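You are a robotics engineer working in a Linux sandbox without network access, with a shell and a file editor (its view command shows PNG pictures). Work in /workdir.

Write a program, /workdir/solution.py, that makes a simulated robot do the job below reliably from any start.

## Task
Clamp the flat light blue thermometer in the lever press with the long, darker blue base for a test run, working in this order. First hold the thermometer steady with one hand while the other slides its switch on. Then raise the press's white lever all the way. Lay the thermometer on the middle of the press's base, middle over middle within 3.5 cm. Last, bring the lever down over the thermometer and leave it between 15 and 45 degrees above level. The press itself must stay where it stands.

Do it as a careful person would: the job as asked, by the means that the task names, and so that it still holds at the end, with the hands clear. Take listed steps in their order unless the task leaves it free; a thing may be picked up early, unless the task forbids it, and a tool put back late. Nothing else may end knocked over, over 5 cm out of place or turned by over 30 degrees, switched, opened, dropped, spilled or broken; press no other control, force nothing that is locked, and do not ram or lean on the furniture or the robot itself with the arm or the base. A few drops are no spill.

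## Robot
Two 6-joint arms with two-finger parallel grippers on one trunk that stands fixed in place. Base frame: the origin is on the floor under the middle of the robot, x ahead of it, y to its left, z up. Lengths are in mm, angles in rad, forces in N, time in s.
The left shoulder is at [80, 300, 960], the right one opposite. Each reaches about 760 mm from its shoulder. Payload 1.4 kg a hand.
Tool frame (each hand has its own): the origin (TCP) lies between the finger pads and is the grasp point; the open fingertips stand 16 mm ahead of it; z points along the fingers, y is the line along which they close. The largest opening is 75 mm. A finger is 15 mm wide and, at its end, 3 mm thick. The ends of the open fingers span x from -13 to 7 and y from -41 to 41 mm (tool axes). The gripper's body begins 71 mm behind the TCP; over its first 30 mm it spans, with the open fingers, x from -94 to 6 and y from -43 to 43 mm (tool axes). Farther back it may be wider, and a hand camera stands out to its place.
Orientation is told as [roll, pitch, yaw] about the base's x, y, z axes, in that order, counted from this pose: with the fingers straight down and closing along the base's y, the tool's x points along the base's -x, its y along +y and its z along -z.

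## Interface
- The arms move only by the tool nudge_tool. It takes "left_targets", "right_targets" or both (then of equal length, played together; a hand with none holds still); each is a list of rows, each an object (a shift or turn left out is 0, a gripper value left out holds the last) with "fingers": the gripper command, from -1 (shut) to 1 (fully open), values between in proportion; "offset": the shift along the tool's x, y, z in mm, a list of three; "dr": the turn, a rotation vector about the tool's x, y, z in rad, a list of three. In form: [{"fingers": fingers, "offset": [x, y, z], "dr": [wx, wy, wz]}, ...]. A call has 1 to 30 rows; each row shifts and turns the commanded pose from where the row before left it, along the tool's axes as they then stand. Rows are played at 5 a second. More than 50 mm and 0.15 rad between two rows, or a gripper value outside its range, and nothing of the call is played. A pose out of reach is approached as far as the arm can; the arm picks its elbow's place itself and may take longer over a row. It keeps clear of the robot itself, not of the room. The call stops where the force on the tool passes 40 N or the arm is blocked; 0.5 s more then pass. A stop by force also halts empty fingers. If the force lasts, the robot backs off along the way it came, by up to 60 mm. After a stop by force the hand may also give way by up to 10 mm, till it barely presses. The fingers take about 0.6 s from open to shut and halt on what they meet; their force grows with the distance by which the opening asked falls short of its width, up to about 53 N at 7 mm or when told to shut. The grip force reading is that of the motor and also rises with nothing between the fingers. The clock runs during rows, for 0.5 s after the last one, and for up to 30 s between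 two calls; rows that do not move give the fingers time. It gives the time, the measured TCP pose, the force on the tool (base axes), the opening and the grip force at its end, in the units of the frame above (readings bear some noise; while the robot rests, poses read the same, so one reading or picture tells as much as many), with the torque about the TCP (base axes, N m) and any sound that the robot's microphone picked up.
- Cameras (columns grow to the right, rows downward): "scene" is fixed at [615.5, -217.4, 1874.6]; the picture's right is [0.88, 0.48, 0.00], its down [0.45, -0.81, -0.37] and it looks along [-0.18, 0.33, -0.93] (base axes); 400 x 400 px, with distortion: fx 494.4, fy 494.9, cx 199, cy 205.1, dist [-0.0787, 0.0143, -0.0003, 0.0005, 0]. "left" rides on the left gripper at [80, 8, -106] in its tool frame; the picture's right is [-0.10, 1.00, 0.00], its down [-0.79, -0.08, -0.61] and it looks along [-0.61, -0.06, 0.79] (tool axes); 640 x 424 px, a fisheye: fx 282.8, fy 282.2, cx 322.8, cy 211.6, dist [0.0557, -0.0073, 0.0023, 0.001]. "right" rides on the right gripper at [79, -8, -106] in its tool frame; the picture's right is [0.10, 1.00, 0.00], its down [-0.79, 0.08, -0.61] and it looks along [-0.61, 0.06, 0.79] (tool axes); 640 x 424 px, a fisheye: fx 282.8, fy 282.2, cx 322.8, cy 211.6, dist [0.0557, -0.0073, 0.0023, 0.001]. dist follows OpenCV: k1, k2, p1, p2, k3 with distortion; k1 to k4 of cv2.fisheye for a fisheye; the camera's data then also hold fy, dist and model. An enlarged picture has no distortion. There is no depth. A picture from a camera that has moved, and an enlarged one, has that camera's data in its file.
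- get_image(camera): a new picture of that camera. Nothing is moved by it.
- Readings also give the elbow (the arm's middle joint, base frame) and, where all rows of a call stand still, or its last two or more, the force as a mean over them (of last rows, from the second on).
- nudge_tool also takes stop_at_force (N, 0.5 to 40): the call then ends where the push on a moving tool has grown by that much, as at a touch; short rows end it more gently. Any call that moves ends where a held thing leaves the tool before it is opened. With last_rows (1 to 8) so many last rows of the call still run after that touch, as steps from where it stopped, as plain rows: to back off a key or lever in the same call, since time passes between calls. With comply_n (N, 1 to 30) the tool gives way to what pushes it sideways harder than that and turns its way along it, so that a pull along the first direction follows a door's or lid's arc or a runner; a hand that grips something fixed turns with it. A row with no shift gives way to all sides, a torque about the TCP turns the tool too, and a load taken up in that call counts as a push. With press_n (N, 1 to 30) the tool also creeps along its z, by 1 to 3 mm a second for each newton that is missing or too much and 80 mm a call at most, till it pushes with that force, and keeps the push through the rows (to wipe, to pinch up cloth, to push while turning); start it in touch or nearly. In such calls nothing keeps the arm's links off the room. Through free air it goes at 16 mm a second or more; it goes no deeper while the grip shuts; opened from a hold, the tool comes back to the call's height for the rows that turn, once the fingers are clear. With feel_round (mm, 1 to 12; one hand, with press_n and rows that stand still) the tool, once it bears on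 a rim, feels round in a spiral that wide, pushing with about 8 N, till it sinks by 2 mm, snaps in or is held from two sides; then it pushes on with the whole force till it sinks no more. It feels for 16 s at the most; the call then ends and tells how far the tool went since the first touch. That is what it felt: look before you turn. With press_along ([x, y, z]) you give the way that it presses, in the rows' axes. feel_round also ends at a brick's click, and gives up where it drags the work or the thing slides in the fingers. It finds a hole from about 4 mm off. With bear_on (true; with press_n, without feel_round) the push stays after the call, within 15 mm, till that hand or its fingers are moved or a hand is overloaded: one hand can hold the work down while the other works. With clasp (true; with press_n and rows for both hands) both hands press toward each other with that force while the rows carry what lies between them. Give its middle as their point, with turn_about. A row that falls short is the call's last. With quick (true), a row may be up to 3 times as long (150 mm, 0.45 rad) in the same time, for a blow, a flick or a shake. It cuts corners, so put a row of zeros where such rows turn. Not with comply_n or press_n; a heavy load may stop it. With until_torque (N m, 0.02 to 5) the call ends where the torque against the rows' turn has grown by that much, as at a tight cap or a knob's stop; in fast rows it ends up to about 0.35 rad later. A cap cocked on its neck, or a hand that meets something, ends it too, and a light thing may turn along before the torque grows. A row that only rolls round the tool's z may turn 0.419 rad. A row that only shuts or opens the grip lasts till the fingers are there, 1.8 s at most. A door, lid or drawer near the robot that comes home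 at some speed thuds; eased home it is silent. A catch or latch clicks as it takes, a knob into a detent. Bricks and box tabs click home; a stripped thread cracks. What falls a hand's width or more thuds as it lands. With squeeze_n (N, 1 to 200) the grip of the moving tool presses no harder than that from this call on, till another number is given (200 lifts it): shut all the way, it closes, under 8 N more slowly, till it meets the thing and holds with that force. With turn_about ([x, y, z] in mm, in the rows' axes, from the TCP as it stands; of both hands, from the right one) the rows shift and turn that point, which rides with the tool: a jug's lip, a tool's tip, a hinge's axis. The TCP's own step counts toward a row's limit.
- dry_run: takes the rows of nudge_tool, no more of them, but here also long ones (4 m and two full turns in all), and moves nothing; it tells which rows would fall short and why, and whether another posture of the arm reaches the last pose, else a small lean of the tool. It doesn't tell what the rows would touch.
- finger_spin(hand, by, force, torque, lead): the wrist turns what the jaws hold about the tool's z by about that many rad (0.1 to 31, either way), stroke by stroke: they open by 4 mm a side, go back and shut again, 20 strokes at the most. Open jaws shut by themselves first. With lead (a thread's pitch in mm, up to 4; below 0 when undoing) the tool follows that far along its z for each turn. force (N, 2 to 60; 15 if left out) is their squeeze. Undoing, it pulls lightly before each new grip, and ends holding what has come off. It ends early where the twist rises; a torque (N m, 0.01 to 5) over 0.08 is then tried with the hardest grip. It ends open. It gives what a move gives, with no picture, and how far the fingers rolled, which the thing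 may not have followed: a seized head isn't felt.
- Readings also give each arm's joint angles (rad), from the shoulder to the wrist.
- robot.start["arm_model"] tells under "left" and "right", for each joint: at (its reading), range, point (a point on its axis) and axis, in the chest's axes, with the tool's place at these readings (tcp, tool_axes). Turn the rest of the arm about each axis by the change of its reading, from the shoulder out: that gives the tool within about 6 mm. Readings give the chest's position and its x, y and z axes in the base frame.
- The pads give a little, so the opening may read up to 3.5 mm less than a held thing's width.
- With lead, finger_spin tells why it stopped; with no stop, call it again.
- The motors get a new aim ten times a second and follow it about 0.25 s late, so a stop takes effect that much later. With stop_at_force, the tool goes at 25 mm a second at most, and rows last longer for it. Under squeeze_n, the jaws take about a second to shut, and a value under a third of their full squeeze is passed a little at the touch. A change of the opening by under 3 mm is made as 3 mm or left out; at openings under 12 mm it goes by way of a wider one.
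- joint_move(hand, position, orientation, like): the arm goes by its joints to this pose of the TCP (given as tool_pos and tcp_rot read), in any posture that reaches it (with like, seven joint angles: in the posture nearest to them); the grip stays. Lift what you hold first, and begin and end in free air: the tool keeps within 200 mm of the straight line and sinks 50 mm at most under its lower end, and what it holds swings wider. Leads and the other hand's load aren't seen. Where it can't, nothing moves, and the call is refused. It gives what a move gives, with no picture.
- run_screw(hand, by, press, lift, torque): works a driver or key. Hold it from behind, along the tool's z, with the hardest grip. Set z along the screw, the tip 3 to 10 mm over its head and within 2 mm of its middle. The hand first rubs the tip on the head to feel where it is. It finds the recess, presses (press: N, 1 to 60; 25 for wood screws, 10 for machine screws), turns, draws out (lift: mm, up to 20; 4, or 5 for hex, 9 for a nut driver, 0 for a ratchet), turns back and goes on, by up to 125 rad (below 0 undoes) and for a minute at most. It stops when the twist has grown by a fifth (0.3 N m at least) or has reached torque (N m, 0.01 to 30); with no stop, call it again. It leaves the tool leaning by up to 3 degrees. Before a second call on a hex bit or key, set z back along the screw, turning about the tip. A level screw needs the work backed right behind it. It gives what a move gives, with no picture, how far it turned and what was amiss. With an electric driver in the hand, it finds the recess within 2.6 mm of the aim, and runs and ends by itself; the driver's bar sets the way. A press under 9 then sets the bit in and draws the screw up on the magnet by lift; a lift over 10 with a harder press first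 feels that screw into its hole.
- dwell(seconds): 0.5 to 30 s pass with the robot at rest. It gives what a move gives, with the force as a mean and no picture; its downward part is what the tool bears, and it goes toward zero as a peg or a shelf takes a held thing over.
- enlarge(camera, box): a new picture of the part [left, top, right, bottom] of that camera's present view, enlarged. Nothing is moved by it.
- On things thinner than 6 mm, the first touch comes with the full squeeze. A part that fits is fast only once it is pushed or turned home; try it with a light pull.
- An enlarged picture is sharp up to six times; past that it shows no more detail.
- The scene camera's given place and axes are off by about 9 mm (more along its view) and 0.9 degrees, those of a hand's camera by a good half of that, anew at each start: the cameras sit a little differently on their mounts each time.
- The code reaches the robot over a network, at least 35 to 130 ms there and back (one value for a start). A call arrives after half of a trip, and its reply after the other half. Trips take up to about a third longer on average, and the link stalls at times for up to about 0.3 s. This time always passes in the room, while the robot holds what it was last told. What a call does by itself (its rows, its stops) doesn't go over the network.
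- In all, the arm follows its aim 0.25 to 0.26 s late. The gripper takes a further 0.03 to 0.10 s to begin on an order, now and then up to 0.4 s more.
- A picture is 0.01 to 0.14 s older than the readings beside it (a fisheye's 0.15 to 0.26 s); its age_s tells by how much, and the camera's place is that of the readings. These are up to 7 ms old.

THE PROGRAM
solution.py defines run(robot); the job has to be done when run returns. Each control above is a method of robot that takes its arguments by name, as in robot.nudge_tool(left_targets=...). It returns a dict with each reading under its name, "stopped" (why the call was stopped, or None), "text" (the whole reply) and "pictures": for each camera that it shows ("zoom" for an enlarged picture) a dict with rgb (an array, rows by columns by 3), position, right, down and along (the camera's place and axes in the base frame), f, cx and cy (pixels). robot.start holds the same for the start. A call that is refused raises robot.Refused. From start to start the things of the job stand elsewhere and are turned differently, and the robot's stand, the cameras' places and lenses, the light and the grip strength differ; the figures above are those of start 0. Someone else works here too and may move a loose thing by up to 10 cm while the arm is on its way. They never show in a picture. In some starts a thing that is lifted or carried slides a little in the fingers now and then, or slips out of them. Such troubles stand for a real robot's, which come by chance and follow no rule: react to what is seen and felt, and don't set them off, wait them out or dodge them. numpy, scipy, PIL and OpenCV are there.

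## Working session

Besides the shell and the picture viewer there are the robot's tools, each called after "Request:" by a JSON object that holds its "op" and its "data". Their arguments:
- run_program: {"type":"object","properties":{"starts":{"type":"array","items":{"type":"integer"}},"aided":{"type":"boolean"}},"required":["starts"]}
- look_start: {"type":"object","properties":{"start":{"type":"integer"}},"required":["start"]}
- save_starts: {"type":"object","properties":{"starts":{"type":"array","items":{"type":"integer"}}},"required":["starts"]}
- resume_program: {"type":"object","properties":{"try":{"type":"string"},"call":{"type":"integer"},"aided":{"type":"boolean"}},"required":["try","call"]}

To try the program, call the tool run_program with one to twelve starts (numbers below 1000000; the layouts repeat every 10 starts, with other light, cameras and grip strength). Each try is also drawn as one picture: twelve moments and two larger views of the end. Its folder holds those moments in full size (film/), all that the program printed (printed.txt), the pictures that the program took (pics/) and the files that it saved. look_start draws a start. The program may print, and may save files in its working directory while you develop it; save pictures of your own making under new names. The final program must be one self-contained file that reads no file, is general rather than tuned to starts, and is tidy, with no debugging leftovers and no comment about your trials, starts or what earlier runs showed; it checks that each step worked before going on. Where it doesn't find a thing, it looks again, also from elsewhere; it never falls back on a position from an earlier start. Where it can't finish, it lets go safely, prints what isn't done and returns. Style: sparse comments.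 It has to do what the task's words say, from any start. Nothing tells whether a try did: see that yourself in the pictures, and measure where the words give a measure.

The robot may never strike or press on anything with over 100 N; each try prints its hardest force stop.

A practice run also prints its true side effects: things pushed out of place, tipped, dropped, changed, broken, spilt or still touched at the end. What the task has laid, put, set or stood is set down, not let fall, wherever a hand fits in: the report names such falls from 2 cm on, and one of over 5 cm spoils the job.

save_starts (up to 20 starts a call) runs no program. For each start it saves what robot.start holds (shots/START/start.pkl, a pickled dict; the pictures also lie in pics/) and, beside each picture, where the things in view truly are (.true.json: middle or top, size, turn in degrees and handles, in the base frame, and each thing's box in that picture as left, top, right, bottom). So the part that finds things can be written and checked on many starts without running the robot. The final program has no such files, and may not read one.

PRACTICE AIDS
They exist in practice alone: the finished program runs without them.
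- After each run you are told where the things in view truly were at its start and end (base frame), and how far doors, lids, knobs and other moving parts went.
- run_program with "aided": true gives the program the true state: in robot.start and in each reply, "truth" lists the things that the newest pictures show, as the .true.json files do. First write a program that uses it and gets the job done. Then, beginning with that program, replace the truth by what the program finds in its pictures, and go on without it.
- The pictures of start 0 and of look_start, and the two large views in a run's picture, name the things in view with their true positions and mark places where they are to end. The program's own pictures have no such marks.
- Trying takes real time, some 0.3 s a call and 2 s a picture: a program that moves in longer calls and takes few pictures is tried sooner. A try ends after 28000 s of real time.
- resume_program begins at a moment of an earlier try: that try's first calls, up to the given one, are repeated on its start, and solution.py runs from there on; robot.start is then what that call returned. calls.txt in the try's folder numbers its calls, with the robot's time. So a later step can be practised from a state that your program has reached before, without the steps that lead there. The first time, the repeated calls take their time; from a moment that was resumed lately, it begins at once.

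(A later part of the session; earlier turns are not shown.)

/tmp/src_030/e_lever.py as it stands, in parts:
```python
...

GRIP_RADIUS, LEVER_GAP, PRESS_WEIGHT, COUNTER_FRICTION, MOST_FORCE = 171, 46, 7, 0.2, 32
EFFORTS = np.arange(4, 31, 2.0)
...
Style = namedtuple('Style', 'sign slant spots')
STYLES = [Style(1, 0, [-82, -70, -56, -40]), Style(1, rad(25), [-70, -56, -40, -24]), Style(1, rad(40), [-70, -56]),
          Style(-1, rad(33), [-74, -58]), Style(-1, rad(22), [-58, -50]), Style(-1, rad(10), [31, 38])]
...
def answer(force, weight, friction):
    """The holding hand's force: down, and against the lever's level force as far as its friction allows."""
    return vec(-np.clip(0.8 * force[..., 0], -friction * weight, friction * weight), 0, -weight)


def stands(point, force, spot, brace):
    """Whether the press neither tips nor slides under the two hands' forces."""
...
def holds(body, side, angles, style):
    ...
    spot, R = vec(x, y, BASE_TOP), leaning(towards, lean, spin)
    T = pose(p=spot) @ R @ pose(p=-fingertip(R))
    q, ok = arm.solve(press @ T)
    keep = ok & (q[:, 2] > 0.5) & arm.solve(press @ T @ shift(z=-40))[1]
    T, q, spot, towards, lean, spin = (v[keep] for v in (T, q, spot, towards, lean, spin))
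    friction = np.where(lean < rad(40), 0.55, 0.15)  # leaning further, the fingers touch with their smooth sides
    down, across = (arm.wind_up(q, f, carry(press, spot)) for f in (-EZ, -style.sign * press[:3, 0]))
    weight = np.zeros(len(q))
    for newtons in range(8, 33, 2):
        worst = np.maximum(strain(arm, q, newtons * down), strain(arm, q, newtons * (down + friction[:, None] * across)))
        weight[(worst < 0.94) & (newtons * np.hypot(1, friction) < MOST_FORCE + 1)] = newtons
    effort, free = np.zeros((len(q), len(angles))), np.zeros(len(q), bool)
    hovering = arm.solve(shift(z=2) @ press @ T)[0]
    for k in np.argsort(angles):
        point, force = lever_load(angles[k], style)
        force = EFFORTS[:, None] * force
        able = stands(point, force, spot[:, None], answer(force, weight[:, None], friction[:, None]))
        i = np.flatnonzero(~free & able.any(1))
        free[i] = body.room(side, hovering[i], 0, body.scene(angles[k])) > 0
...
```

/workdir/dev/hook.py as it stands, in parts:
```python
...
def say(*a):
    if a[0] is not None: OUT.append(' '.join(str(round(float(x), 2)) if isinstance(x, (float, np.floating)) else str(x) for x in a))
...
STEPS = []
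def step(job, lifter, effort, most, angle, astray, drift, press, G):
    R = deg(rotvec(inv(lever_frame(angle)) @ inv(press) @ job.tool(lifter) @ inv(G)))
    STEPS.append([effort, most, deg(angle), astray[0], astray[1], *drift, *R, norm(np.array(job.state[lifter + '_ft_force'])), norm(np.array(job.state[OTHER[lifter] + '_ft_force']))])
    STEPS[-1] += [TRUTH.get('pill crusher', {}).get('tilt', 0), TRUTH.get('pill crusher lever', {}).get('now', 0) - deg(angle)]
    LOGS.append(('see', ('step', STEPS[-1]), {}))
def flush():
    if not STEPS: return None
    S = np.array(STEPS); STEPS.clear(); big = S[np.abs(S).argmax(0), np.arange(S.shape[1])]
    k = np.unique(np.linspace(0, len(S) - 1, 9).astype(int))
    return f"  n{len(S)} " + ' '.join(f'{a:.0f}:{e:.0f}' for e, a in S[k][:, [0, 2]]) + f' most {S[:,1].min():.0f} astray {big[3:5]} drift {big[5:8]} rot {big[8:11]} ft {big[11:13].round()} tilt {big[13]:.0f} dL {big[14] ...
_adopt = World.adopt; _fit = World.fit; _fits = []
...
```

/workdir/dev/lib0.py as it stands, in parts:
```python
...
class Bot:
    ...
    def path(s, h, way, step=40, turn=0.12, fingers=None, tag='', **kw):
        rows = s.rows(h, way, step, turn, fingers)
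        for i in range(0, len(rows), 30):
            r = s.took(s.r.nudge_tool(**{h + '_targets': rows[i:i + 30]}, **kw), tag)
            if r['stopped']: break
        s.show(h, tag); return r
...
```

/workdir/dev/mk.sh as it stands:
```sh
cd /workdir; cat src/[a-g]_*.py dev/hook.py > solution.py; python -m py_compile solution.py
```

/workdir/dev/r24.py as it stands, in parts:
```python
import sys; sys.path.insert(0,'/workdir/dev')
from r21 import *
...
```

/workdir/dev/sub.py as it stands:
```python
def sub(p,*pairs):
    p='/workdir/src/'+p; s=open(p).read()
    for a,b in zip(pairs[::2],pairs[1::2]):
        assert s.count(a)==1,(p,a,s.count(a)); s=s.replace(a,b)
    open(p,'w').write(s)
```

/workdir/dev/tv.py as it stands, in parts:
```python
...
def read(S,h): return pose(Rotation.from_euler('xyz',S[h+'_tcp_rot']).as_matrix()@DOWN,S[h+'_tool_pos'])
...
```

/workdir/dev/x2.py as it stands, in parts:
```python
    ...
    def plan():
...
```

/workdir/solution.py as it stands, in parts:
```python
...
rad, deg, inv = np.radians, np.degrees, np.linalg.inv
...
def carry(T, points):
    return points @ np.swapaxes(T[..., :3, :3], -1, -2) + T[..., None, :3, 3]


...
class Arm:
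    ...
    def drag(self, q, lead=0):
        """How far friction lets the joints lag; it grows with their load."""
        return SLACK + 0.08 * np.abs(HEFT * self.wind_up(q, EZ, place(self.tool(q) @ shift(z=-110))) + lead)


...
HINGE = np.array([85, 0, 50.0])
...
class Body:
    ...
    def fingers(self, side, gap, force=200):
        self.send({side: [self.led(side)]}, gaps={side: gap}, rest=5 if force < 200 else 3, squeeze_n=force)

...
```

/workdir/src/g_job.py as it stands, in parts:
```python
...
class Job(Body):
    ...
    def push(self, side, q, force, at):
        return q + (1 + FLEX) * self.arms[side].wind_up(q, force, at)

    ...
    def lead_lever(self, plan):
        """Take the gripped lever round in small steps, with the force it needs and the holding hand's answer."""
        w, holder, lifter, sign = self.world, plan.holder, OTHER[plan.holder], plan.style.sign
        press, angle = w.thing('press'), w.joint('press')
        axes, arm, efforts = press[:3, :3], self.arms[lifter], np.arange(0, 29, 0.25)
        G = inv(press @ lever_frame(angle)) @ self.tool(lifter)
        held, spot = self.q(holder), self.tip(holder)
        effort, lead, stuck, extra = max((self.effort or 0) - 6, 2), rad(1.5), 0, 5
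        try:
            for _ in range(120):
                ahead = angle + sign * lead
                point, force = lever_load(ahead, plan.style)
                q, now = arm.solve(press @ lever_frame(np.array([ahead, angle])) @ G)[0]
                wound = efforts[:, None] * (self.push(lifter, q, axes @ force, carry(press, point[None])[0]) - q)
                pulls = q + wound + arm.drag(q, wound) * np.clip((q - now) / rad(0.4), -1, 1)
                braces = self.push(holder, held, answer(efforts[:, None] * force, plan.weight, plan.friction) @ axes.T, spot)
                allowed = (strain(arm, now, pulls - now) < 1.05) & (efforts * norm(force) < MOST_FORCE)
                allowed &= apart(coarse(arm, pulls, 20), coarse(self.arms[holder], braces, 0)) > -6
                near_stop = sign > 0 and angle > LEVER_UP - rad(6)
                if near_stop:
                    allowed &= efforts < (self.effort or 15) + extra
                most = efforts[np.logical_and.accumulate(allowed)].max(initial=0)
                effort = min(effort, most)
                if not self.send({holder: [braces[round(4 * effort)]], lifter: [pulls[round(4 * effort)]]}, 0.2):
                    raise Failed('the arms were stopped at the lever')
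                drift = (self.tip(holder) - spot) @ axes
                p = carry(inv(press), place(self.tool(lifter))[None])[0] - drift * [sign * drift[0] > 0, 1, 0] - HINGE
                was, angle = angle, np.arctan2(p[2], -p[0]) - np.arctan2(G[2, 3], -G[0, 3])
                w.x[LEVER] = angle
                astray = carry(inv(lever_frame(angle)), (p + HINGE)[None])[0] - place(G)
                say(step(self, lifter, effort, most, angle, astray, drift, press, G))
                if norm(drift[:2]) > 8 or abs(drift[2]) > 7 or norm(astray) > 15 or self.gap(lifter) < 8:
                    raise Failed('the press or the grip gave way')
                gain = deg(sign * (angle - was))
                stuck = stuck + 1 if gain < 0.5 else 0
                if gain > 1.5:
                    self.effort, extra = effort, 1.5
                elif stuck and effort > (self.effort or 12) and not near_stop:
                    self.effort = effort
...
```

```bash
cd /workdir && cp -r src /tmp/src_031 && cat dev/x5.py && python - <<'E'
import sys; sys.path.insert(0,'/workdir/dev')
from sub import sub
sub('e_lever.py',
"Style(1, 0, [-82, -70, -56, -40])", "Style(1, 0, [-76, -66, -54, -40])",
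"COUNTER_FRICTION, MOST_FORCE = 171, 46, 7, 0.2, 32", "COUNTER_FRICTION, MOST_FORCE, MOST_TWIST = 171, 46, 7, 0.2, 32, 6",
"for newtons in range(8, 33, 2):", "for newtons in range(8, 33):",
"(worst < 0.94)", "(worst < 0.98)")
sub('g_job.py',
"""                wound = efforts[:, None] * (self.push(lifter, q, axes @ force, carry(press, point[None])[0]) - q)
                pulls = q + wound + arm.drag(q, wound) * np.clip((q - now) / rad(0.4), -1, 1)
                braces = self.push(holder, held, answer(efforts[:, None] * force, plan.weight, plan.friction) @ axes.T, spot)
""",
"""                forces = efforts[:, None] * force
                safe = efforts[stands(point, forces, carry(inv(press), spot[None]), answer(forces, plan.weight, plan.friction))]
                # Near the limit of the hold, the wrist's torque takes over a part of the force.
                twist = np.clip(efforts - 0.7 * safe.max(initial=0), 0, MOST_TWIST)[:, None]
                at_grip, at_hinge = self.push(lifter, q, axes @ force, carry(press, np.array([point, HINGE]))) - q
                wound = efforts[:, None] * at_grip - twist * at_hinge
                pulls = q + wound + arm.drag(q, wound) * np.clip((q - now) / rad(0.4), -1, 1)
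                braces = self.push(holder, held, answer(forces - twist * force, plan.weight, plan.friction) @ axes.T, spot)
""",
"""                effort = min(effort, most)
""",
"""                effort = min(effort, most)
                if twist[round(4 * effort), 0] > 1.5 and not firm:
                    self.fingers(lifter, 0)
                    firm = True
""",
"effort, lead, stuck, extra = max((self.effort or 0) - 6, 2), rad(1.5), 0, 5",
"effort, lead, stuck, extra, firm = max((self.effort or 0) - 6, 2), rad(1.5), 0, 5, False",
"say(step(self, lifter, effort, most, angle, astray, drift, press, G))", "say(step(self, lifter, effort, most, angle, astray, drift, press, G, twist[round(4 * effort), 0]))")
s=open('/workdir/dev/hook.py').read()
s=s.replace("def step(job, lifter, effort, most, angle, astray, drift, press, G):","def step(job, lifter, effort, most, angle, astray, drift, press, G, tw=0):")
s=s.replace(".get('now', 0) - deg(angle)]",".get('now', 0) - deg(angle), tw]").replace("dL {big[14]:.0f}'","dL {big[14]:.0f} tw {big[15]:.1f}'")
open('/workdir/dev/hook.py','w').write(s)
E
cat src/[a-g]_*.py dev/x5.py dev/hook.py > solution.py; python -m py_compile solution.py
```

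```text
def run(robot):
    job = Job(robot)
    try:
        job.survey()
        job.until(job.is_raised, lambda: job.stroke(LEVER_UP), 7)
        job.until(job.is_lowered, lambda: job.stroke(rad(32)), 5)
    except Failed as failure:
        print('Not done', failure)
    say('FINAL', truth())
```

Request:
{"op": "run_program", "data": {"starts": [265,262,235,230,234], "aided": true}}

```text
start 265: the program ran to its end; ended at 472 s after 268 calls; force stops 0; side effects: none; picture: runs/032_start265/film.png
truly, at the start (base frame, mm): bath thermometer middle [545.0, -128.0, 891.0], turned -90.0 degrees; bath thermometer switch middle [510.0, -122.0, 907.0], slid to 0.0 (shut 0.0, open 13.0); pill crusher lever middle [541.0, 144.0, 926.0], turned to -0.0 degrees (shut 0.0, open 80.0); pill crusher middle [542.0, 139.0, 910.0], turned 104.0 degrees; brush cup middle [498.0, -480.0, 928.0], turned 0.0 degrees; press-on nail holder middle [628.0, 330.0, 894.0], turned -90.0 degrees; powder brush middle [470.0, -600.0, 888.0], turned 0.0 degrees; comb middle [633.0, -400.0, 883.0], turned -90.0 degrees; heated hair brush switch middle [648.0, -221.0, 916.0], slid to -0.0 (shut 0.0, open 13.0); powder brush middle [470.0, -635.0, 888.0], turned 0.0 degrees; press-on nail holder middle [683.0, 330.0, 894.0], turned -90.0 degrees; heat mat middle [648.0, -130.0, 881.0], turned -90.0 degrees; nail lamp start button middle [643.0, 465.0, 968.0], slid to -0.0 (shut 0.0, open 3.0); heated hair brush middle [648.0, -130.0, 901.0], turned -90.0 degrees; left vanity bench cupboard door middle [387.0, 430.0, 495.0], turned to 0.0 degrees (shut 0.0, open 94.0); nail lamp middle [673.0, 510.0, 922.0], turned -90.0 degrees
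truly, at the end (base frame, mm): bath thermometer middle [545.0, -128.0, 891.0], turned -90.0 degrees; bath thermometer switch middle [510.0, -122.0, 907.0], slid to 0.0 (shut 0.0, open 13.0); pill crusher lever middle [539.0, 152.0, 964.0], turned to 28.8 degrees (shut 0.0, open 80.0); pill crusher middle [543.0, 140.0, 910.0], turned 108.0 degrees; brush cup middle [498.0, -480.0, 928.0], turned 0.0 degrees; powder brush middle [470.0, -600.0, 888.0], turned 0.0 degrees; heated hair brush switch middle [648.0, -221.0, 916.0], slid to -0.0 (shut 0.0, open 13.0); press-on nail holder middle [628.0, 330.0, 894.0], turned -90.0 degrees; comb middle [633.0, -400.0, 883.0], turned -90.0 degrees; nail lamp start button middle [643.0, 465.0, 968.0], slid to -0.0 (shut 0.0, open 3.0); powder brush middle [470.0, -635.0, 888.0], turned 0.0 degrees; heat mat middle [648.0, -130.0, 881.0], turned -90.0 degrees; heated hair brush middle [648.0, -130.0, 901.0], turned -90.0 degrees; press-on nail holder middle [683.0, 330.0, 894.0], turned -90.0 degrees
truly, parts that move: bath thermometer switch slides from 0 (shut) to 13 (open) mm: 0 at the start, 0 to 0 on the way, 0 at the end; pill crusher lever turns from 0 (shut) to 80 (open) degrees: -0 at the start, -0 to 80 on the way, 28.8 at the end; heated hair brush switch slides from 0 (shut) to 13 (open) mm: -0 at the start, -0 to -0 on the way, -0 at the end; nail lamp start button slides from 0 (shut) to 3 (open) mm: -0 at the start, -0 to -0 on the way, -0 at the end; left vanity bench cupboard door turns from 0 (shut) to 94 (open) degrees: 0 at the start, 0 to 0 on the way, 0 at the end; powder compact lid turns from 0 (shut) to 125 (open) degrees: -0 at the start, -0 to -0 on the way, -0 at the end; make-up mirror switch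 slides from 0 (shut) to 13 (open) mm: 0 at the start, 0 to 0 on the way, 0 at the end; brush washer start button slides from 0 (shut) to 3 (open) mm: -0 at the start, -0 to -0 on the way, -0 at the end

start 262: the program ran to its end; ended at 723 s after 387 calls; force stops 0; side effects: none; picture: runs/032_start262/film.png
truly, at the start (base frame, mm): bath thermometer middle [473.0, -78.0, 891.0], turned -90.0 degrees; bath thermometer switch middle [438.0, -72.0, 907.0], slid to 0.0 (shut 0.0, open 13.0); pill crusher lever middle [485.0, 167.0, 926.0], turned to -0.0 degrees (shut 0.0, open 80.0); pill crusher middle [489.0, 163.0, 910.0], turned 134.0 degrees; brush cup middle [498.0, -480.0, 928.0], turned 0.0 degrees; press-on nail holder middle [628.0, 330.0, 894.0], turned -90.0 degrees; powder brush middle [470.0, -600.0, 888.0], turned 0.0 degrees; comb middle [633.0, -400.0, 883.0], turned -90.0 degrees; heated hair brush switch middle [648.0, -221.0, 916.0], slid to -0.0 (shut 0.0, open 13.0); powder brush middle [470.0, -635.0, 888.0], turned 0.0 degrees; press-on nail holder middle [683.0, 330.0, 894.0], turned -90.0 degrees; heat mat middle [648.0, -130.0, 881.0], turned -90.0 degrees; nail lamp start button middle [643.0, 465.0, 968.0], slid to -0.0 (shut 0.0, open 3.0); heated hair brush middle [648.0, -130.0, 901.0], turned -90.0 degrees; left vanity bench cupboard door middle [387.0, 430.0, 495.0], turned to 0.0 degrees (shut 0.0, open 94.0); nail lamp middle [673.0, 510.0, 922.0], turned -90.0 degrees
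truly, at the end (base frame, mm): bath thermometer middle [473.0, -78.0, 891.0], turned -90.0 degrees; bath thermometer switch middle [438.0, -72.0, 907.0], slid to 0.0 (shut 0.0, open 13.0); pill crusher lever middle [503.0, 178.0, 968.0], turned to 31.8 degrees (shut 0.0, open 80.0); pill crusher middle [513.0, 167.0, 910.0], turned 132.0 degrees; brush cup middle [498.0, -480.0, 928.0], turned 0.0 degrees; press-on nail holder middle [628.0, 330.0, 894.0], turned -90.0 degrees; powder brush middle [470.0, -600.0, 888.0], turned 0.0 degrees; heated hair brush switch middle [648.0, -221.0, 916.0], slid to -0.0 (shut 0.0, open 13.0); comb middle [633.0, -400.0, 883.0], turned -90.0 degrees; nail lamp start button middle [643.0, 465.0, 968.0], slid to -0.0 (shut 0.0, open 3.0); press-on nail holder middle [683.0, 330.0, 894.0], turned -90.0 degrees; powder brush middle [470.0, -635.0, 888.0], turned 0.0 degrees; heat mat middle [648.0, -130.0, 881.0], turned -90.0 degrees; heated hair brush middle [648.0, -130.0, 901.0], turned -90.0 degrees; nail lamp middle [673.0, 510.0, 922.0], turned -90.0 degrees
truly, parts that move: bath thermometer switch slides from 0 (shut) to 13 (open) mm: 0 at the start, 0 to 0 on the way, 0 at the end; pill crusher lever turns from 0 (shut) to 80 (open) degrees: -0 at the start, -0 to 79 on the way, 31.8 at the end; heated hair brush switch slides from 0 (shut) to 13 (open) mm: -0 at the start, -0 to -0 on the way, -0 at the end; nail lamp start button slides from 0 (shut) to 3 (open) mm: -0 at the start, -0 to -0 on the way, -0 at the end; left vanity bench cupboard door turns from 0 (shut) to 94 (open) degrees: 0 at the start, 0 to 0 on the way, 0 at the end; powder compact lid turns from 0 (shut) to 125 (open) degrees: -0 at the start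, -0 to -0 on the way, -0 at the end; brush washer start button slides from 0 (shut) to 3 (open) mm: -0 at the start, -0 to -0 on the way, -0 at the end; felt bit turns from 0 (shut) to 360 (open) degrees: -0 at the start, -0 to -0 on the way, -0 at the end

start 235: the program ran to its end; ended at 340 s after 191 calls; force stops 0; side effects: none; picture: runs/032_start235/film.png
truly, at the start (base frame, mm): bath thermometer middle [545.0, -128.0, 891.0], turned -90.0 degrees; bath thermometer switch middle [510.0, -122.0, 907.0], slid to 0.0 (shut 0.0, open 13.0); pill crusher lever middle [541.0, 144.0, 926.0], turned to -0.0 degrees (shut 0.0, open 80.0); pill crusher middle [542.0, 139.0, 910.0], turned 104.0 degrees; brush cup middle [498.0, -480.0, 928.0], turned 0.0 degrees; press-on nail holder middle [628.0, 330.0, 894.0], turned -90.0 degrees; powder brush middle [470.0, -600.0, 888.0], turned 0.0 degrees; comb middle [633.0, -400.0, 883.0], turned -90.0 degrees; heated hair brush switch middle [648.0, -221.0, 916.0], slid to -0.0 (shut 0.0, open 13.0); powder brush middle [470.0, -635.0, 888.0], turned 0.0 degrees; press-on nail holder middle [683.0, 330.0, 894.0], turned -90.0 degrees; nail lamp start button middle [643.0, 465.0, 968.0], slid to -0.0 (shut 0.0, open 3.0); heat mat middle [648.0, -130.0, 881.0], turned -90.0 degrees; heated hair brush middle [648.0, -130.0, 901.0], turned -90.0 degrees; left vanity bench cupboard door middle [387.0, 430.0, 495.0], turned to 0.0 degrees (shut 0.0, open 94.0); nail lamp middle [673.0, 510.0, 922.0], turned -90.0 degrees
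truly, at the end (base frame, mm): bath thermometer middle [545.0, -128.0, 891.0], turned -90.0 degrees; bath thermometer switch middle [510.0, -122.0, 907.0], slid to 0.0 (shut 0.0, open 13.0); pill crusher lever middle [536.0, 155.0, 966.0], turned to 29.9 degrees (shut 0.0, open 80.0); pill crusher middle [540.0, 141.0, 910.0], turned 104.0 degrees; brush cup middle [498.0, -480.0, 928.0], turned 0.0 degrees; press-on nail holder middle [628.0, 330.0, 894.0], turned -90.0 degrees; powder brush middle [470.0, -600.0, 888.0], turned 0.0 degrees; heated hair brush switch middle [648.0, -221.0, 916.0], slid to -0.0 (shut 0.0, open 13.0); comb middle [633.0, -400.0, 883.0], turned -90.0 degrees; nail lamp start button middle [643.0, 465.0, 968.0], slid to -0.0 (shut 0.0, open 3.0); powder brush middle [470.0, -635.0, 888.0], turned 0.0 degrees; heat mat middle [648.0, -130.0, 881.0], turned -90.0 degrees; heated hair brush middle [648.0, -130.0, 901.0], turned -90.0 degrees; press-on nail holder middle [683.0, 330.0, 894.0], turned -90.0 degrees; nail lamp middle [673.0, 510.0, 922.0], turned -90.0 degrees
truly, parts that move: bath thermometer switch slides from 0 (shut) to 13 (open) mm: 0 at the start, 0 to 0 on the way, 0 at the end; pill crusher lever turns from 0 (shut) to 80 (open) degrees: -0 at the start, -0 to 80 on the way, 29.9 at the end; heated hair brush switch slides from 0 (shut) to 13 (open) mm: -0 at the start, -0 to -0 on the way, -0 at the end; nail lamp start button slides from 0 (shut) to 3 (open) mm: -0 at the start, -0 to -0 on the way, -0 at the end; left vanity bench cupboard door turns from 0 (shut) to 94 (open) degrees: 0 at the start, 0 to 0 on the way, 0 at the end; powder compact lid turns from 0 (shut) to 125 (open) degrees: -0 at the start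, -0 to -0 on the way, -0 at the end; brush washer start button slides from 0 (shut) to 3 (open) mm: -0 at the start, -0 to -0 on the way, -0 at the end; felt bit turns from 0 (shut) to 360 (open) degrees: -0 at the start, -0 to -0 on the way, -0 at the end

start 230: the program ran to its end; ended at 363 s after 201 calls; force stops 0; side effects: none; picture: runs/032_start230/film.png
truly, at the start (base frame, mm): bath thermometer middle [591.0, -47.0, 891.0], turned -90.0 degrees; bath thermometer switch middle [556.0, -41.0, 907.0], slid to 0.0 (shut 0.0, open 13.0); pill crusher lever middle [577.0, 121.0, 926.0], turned to -0.0 degrees (shut 0.0, open 80.0); pill crusher middle [572.0, 123.0, 910.0], turned -22.0 degrees; brush cup middle [548.0, -530.0, 928.0], turned 0.0 degrees; press-on nail holder middle [678.0, 280.0, 894.0], turned -90.0 degrees; heated hair brush switch middle [698.0, -271.0, 916.0], slid to -0.0 (shut 0.0, open 13.0); powder brush middle [520.0, -650.0, 888.0], turned 0.0 degrees; comb middle [683.0, -450.0, 883.0], turned -90.0 degrees; heat mat middle [698.0, -180.0, 881.0], turned -90.0 degrees; nail lamp start button middle [693.0, 415.0, 968.0], slid to -0.0 (shut 0.0, open 3.0); heated hair brush middle [698.0, -180.0, 901.0], turned -90.0 degrees; left vanity bench cupboard door middle [437.0, 380.0, 495.0], turned to 0.0 degrees (shut 0.0, open 94.0); press-on nail holder middle [733.0, 280.0, 894.0], turned -90.0 degrees; powder brush middle [520.0, -685.0, 888.0], turned 0.0 degrees
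truly, at the end (base frame, mm): bath thermometer middle [591.0, -47.0, 891.0], turned -90.0 degrees; bath thermometer switch middle [556.0, -41.0, 907.0], slid to 0.0 (shut 0.0, open 13.0); pill crusher lever middle [584.0, 117.0, 968.0], turned to 32.0 degrees (shut 0.0, open 80.0); pill crusher middle [570.0, 123.0, 910.0], turned -22.0 degrees; brush cup middle [548.0, -530.0, 928.0], turned 0.0 degrees; press-on nail holder middle [678.0, 280.0, 894.0], turned -90.0 degrees; nail lamp start button middle [693.0, 415.0, 968.0], slid to -0.0 (shut 0.0, open 3.0); heated hair brush switch middle [698.0, -271.0, 916.0], slid to -0.0 (shut 0.0, open 13.0); powder brush middle [520.0, -650.0, 888.0], turned 0.0 degrees; comb middle [683.0, -450.0, 883.0], turned -90.0 degrees; heated hair brush middle [698.0, -180.0, 901.0], turned -90.0 degrees; heat mat middle [698.0, -180.0, 881.0], turned -90.0 degrees
truly, parts that move: bath thermometer switch slides from 0 (shut) to 13 (open) mm: 0 at the start, 0 to 0 on the way, 0 at the end; pill crusher lever turns from 0 (shut) to 80 (open) degrees: -0 at the start, -0 to 80 on the way, 32 at the end; heated hair brush switch slides from 0 (shut) to 13 (open) mm: -0 at the start, -0 to -0 on the way, -0 at the end; nail lamp start button slides from 0 (shut) to 3 (open) mm: -0 at the start, -0 to -0 on the way, -0 at the end; left vanity bench cupboard door turns from 0 (shut) to 94 (open) degrees: 0 at the start, 0 to 0 on the way, 0 at the end; powder compact lid turns from 0 (shut) to 125 (open) degrees: -0 at the start, -0 to -0 on the way, -0 at the end; make-up mirror switch slides from 0 (shut) to 13 (open) mm: 0 at the start, 0 to 0 on the way, 0 at the end; make-up mirror head turns from 0 (shut) to 30 (open) degrees: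 0 at the start, 0 to 0 on the way, 0 at the end

start 234: the program ran to its end; ended at 578 s after 287 calls; force stops 0; side effects: none; picture: runs/032_start234/film.png
truly, at the start (base frame, mm): bath thermometer middle [505.0, -115.0, 891.0], turned -90.0 degrees; bath thermometer switch middle [470.0, -109.0, 907.0], slid to 0.0 (shut 0.0, open 13.0); pill crusher lever middle [490.0, 35.0, 926.0], turned to -0.0 degrees (shut 0.0, open 80.0); pill crusher middle [488.0, 40.0, 910.0], turned -72.0 degrees; brush cup middle [498.0, -480.0, 928.0], turned 0.0 degrees; press-on nail holder middle [628.0, 330.0, 894.0], turned -90.0 degrees; powder brush middle [470.0, -600.0, 888.0], turned 0.0 degrees; comb middle [633.0, -400.0, 883.0], turned -90.0 degrees; heated hair brush switch middle [648.0, -221.0, 916.0], slid to -0.0 (shut 0.0, open 13.0); powder brush middle [470.0, -635.0, 888.0], turned 0.0 degrees; press-on nail holder middle [683.0, 330.0, 894.0], turned -90.0 degrees; heat mat middle [648.0, -130.0, 881.0], turned -90.0 degrees; nail lamp start button middle [643.0, 465.0, 968.0], slid to -0.0 (shut 0.0, open 3.0); heated hair brush middle [648.0, -130.0, 901.0], turned -90.0 degrees; left vanity bench cupboard door middle [387.0, 430.0, 495.0], turned to 0.0 degrees (shut 0.0, open 94.0); nail lamp middle [673.0, 510.0, 922.0], turned -90.0 degrees
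truly, at the end (base frame, mm): bath thermometer middle [505.0, -115.0, 891.0], turned -90.0 degrees; bath thermometer switch middle [470.0, -109.0, 907.0], slid to 0.0 (shut 0.0, open 13.0); pill crusher lever middle [489.0, 28.0, 970.0], turned to 33.1 degrees (shut 0.0, open 80.0); pill crusher middle [484.0, 44.0, 910.0], turned -71.0 degrees; brush cup middle [498.0, -480.0, 928.0], turned 0.0 degrees; press-on nail holder middle [628.0, 330.0, 894.0], turned -90.0 degrees; powder brush middle [470.0, -600.0, 888.0], turned 0.0 degrees; heated hair brush switch middle [648.0, -221.0, 916.0], slid to -0.0 (shut 0.0, open 13.0); nail lamp start button middle [643.0, 465.0, 968.0], slid to -0.0 (shut 0.0, open 3.0); comb middle [633.0, -400.0, 883.0], turned -90.0 degrees; powder brush middle [470.0, -635.0, 888.0], turned 0.0 degrees; press-on nail holder middle [683.0, 330.0, 894.0], turned -90.0 degrees; heat mat middle [648.0, -130.0, 881.0], turned -90.0 degrees; heated hair brush middle [648.0, -130.0, 901.0], turned -90.0 degrees; nail lamp middle [673.0, 510.0, 922.0], turned -90.0 degrees
truly, parts that move: bath thermometer switch slides from 0 (shut) to 13 (open) mm: 0 at the start, 0 to 0 on the way, 0 at the end; pill crusher lever turns from 0 (shut) to 80 (open) degrees: -0 at the start, -0 to 80 on the way, 33.1 at the end; heated hair brush switch slides from 0 (shut) to 13 (open) mm: -0 at the start, -0 to -0 on the way, -0 at the end; nail lamp start button slides from 0 (shut) to 3 (open) mm: -0 at the start, -0 to -0 on the way, -0 at the end; left vanity bench cupboard door turns from 0 (shut) to 94 (open) degrees: 0 at the start, 0 to 0 on the way, 0 at the end; powder compact lid turns from 0 (shut) to 125 (open) degrees: -0 at the start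, -0 to -0 on the way, -0 at the end; brush washer start button slides from 0 (shut) to 3 (open) mm: -0 at the start, -0 to -0 on the way, -0 at the end; felt bit turns from 0 (shut) to 360 (open) degrees: -0 at the start, -0 to -0 on the way, -0 at the end
```

```bash
cd /workdir; sh dev/mk.sh; for s in 262 265; do echo == $s; grep -E "^STROKE|^  n[0-9]|END|FAILED|miss" runs/032_start$s/out.txt | sed 's/|T th.*sw[-0-9.]*//; s/\] \[[0-9][0-9][lr] .*gz/] gz/; s/ ft \[.*\] tilt/ t/' | cut -c1-170; done
```

```text
== 262
STROKE 0.09 [30r l19 h16 a3.1 s2 W16- sl25] gz [-0.5  0.2 -0.8] hz [-0.4 -0.6 -0.7]
  n12 0:2 0:4 0:6 0:10 0:12 0:14 0:18 1:20 7:21 most 28 astray [-7.9 -2.2] drift [-9.8 -0.9  2. ] rot [-0.3  1.4 -1.2] t 1 dL 0 tw 6.0
FAILED the press or the grip gave way  pr 499 155 910 y132 t0 L7.6
STROKE 7.67 [39r l19 h16 a4.9 s10 W20- sl25] gz [-0.5  0.2 -0.8] hz [-0.4 -0.6 -0.7]
  n10 7:16 8:18 8:20 9:22 12:21 17:21 20:20 24:20 31:20 most 22 astray [-8.4 -1.9] drift [-8.4 -0.3  0.5] rot [-0.5  3.  -1.9] t 0 dL 1 tw 6.0
FAILED the press or the grip gave way  pr 508 148 910 y129 t0 L31.5
STROKE 31.29 [51r l21 h16 a4.7 s7 W17+ sl25] gz [-0.3  0.2 -0.9] hz [ 0.1 -0.5 -0.8]
  n6 32:14 32:16 32:18 32:19 33:21 33:23 most 28 astray [-2.6 -1.2] drift [-7.6 -3.   2.1] rot [-0.3  2.6 -1.3] t 0 dL -1 tw 6.0
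FAILED the press or the grip gave way  pr 516 149 910 y127 t0 L33.7
STROKE 33.71 [43r l19 h16 a5.3 s6 W16+ sl0] gz [-0.5  0.4 -0.8] hz [-0.2 -0.6 -0.8]
  n7 34:15 34:17 35:19 35:21 37:22 39:21 43:22 most 26 astray [ 5.3 -2.2] drift [-1.4  1.6 -0.8] rot [ 1.4  1.9 -1.3] t 0 dL -1 tw 6.0
  END 42.66  pr 516 151 910 y126 t0 L42.7
STROKE 42.66 [61r l27 h14 a3.3 s17 W18+ sl0] gz [-0.5  0.2 -0.8] hz [-0.  -0.6 -0.8]
  n10 43:16 43:16 43:18 44:20 45:21 47:21 50:20 54:20 60:20 most 29 astray [ 2.2 -5.1] drift [-3.1 -1.3  1.6] rot [-1.8  1.8 -0.7] t 0 dL -1 tw 6.0
  END 58.83  pr 517 154 910 y125 t0 L58.7
STROKE 58.83 [80r l28 h14 a2.3 s24 W18+ sl0] gz [-0.3 -0.2 -0.9] hz [-0.  -0.6 -0.8]
  n16 59:14 60:15 60:19 60:23 64:24 71:23 77:22 80:23 82:23 most 24 astray [2.2 5.7] drift [ 4.1 -4.3 -1.1] rot [0.2 2.5 2.3] t 0 dL -3 tw 6.0
  END 79.01  pr 512 165 910 y131 t0 L78.9
STROKE 79.01 [41r l25 h18 a1.1 s1 W19+ sl33] gz [ 0.  0. -1.] hz [ 0.1 -0.5 -0.8]
  miss [ 0.5 -4.2  4.4] [-0.2  0.5 -0.5  0.4 -0.1 -0.3]
FAILED the right hand did not get to the press  pr 512 165 910 y131 t0 L78.9
STROKE 79.0 [60r l25 h18 a1.5 s5 W18+ sl33] gz [ 0.3  0.  -1. ] hz [-0.  -0.5 -0.8]
  n8 78:17 77:17 76:17 74:18 71:18 67:17 64:17 60:17 most 27 astray [2.5 1.1] drift [ 3.  -0.9  0.9] rot [-0.3 -0.8 -0.3] t 0 dL 1 tw 3.2
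  END 60.43  pr 512 165 910 y131 t0 L60.2
STROKE 60.43 [41r l25 h30 a1.2 s22 W17+ sl33] gz [ 0.  0. -1.] hz [ 0.2 -0.6 -0.8]
  n10 60:11 60:12 60:14 59:16 57:16 55:16 52:16 48:16 42:17 most 25 astray [2.6 1.3] drift [ 3.8 -1.6  2. ] rot [-0.5 -1.1 -0.4] t 0 dL 0 tw 0.0
  END 41.39  pr 512 166 910 y132 t0 L41.4
STROKE 41.39 [32r l23 h30 a1.6 s25 W17- sl33] gz [-0.3  0.2 -0.9] hz [-0.  -0.7 -0.7]
  n8 41:11 41:12 41:14 41:15 40:16 37:16 34:15 32:15 most 23 astray [ 0.3 -1.3] drift [ 1.8 -1.8  2.3] rot [-1.  -1.5 -0.8] t 0 dL -0 tw 0.0
  END 31.82  pr 513 167 910 y132 t0 L31.8
== 265
STROKE 0.04 [20r l16 h16 a2.3 s2 W21- sl25] gz [-0.5 -0.2 -0.8] hz [-0.2 -0.8 -0.5]
  n20 -0:2 -1:5 -1:8 -1:13 -1:16 -1:18 0:22 9:21 19:19 most 22 astray [-5.9 -7.9] drift [-2.6  1.3  0.5] rot [1.  3.6 0.7] t 1 dL 4 tw 6.0
  END 22.99  pr 544 133 910 y103 t0 L22.8
STROKE 22.99 [42r l15 h16 a3.0 s15 W21- sl25] gz [-0.3 -0.2 -0.9] hz [-0.2 -0.8 -0.5]
  n14 21:13 22:15 22:16 22:17 22:20 24:23 27:22 35:22 42:21 most 23 astray [-2.7 -6.7] drift [-6.8  0.9  1.3] rot [1.3 3.3 1.1] t 2 dL 3 tw 6.0
  END 45.44  pr 543 125 910 y104 t0 L45.1
STROKE 45.44 [63r l26 h14 a2.0 s37 W17+ sl0] gz [-0.5 -0.2 -0.8] hz [ 0.3 -0.5 -0.8]
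  n9 45:15 45:17 46:19 46:21 49:21 52:20 56:20 60:20 62:19 most 29 astray [6.1 1.3] drift [-2.7  0.8 -2.6] rot [1.5 1.8 1.7] t 0 dL -2 tw 6.0
  END 60.2  pr 541 132 910 y107 t0 L59.8
STROKE 60.2 [80r l28 h14 a2.1 s54 W18+ sl0] gz [-0.3 -0.5 -0.8] hz [ 0.4 -0.4 -0.8]
  n11 60:13 60:15 60:17 61:19 65:20 69:20 72:20 77:20 82:18 most 20 astray [3.8 2.6] drift [-3.1 -1.7 -1.8] rot [0.5 1.7 1. ] t 0 dL -2 tw 6.0
  END 80.0  pr 543 139 910 y108 t0 L79.9
STROKE 80.0 [61r l25 h18 a1.5 s6 W21+ sl33] gz [ 0.3 -0.2 -0.9] hz [ 0.3 -0.5 -0.8]
  n7 79:13 78:13 76:13 73:13 70:13 66:13 61:13 most 27 astray [-6.6  6.9] drift [2.7 0.4 0.6] rot [ 1.8  0.9 -1.2] t 0 dL -2 tw 0.0
  END 59.23  pr 543 139 910 y108 t0 L58.9
STROKE 59.23 [32r l19 h24 a2.6 s25 W18- sl33] gz [-0.5  0.  -0.9] hz [ 0.4 -0.6 -0.7]
  n13 60:7 60:9 60:12 59:14 53:14 48:13 41:12 38:12 32:13 most 19 astray [-3.9  6.4] drift [ 1.5 -0.9  0.7] rot [ 1.2 -1.5 -0.4] t 0 dL -3 tw 0.0
  END 29.02  pr 543 140 910 y108 t0 L28.8
```

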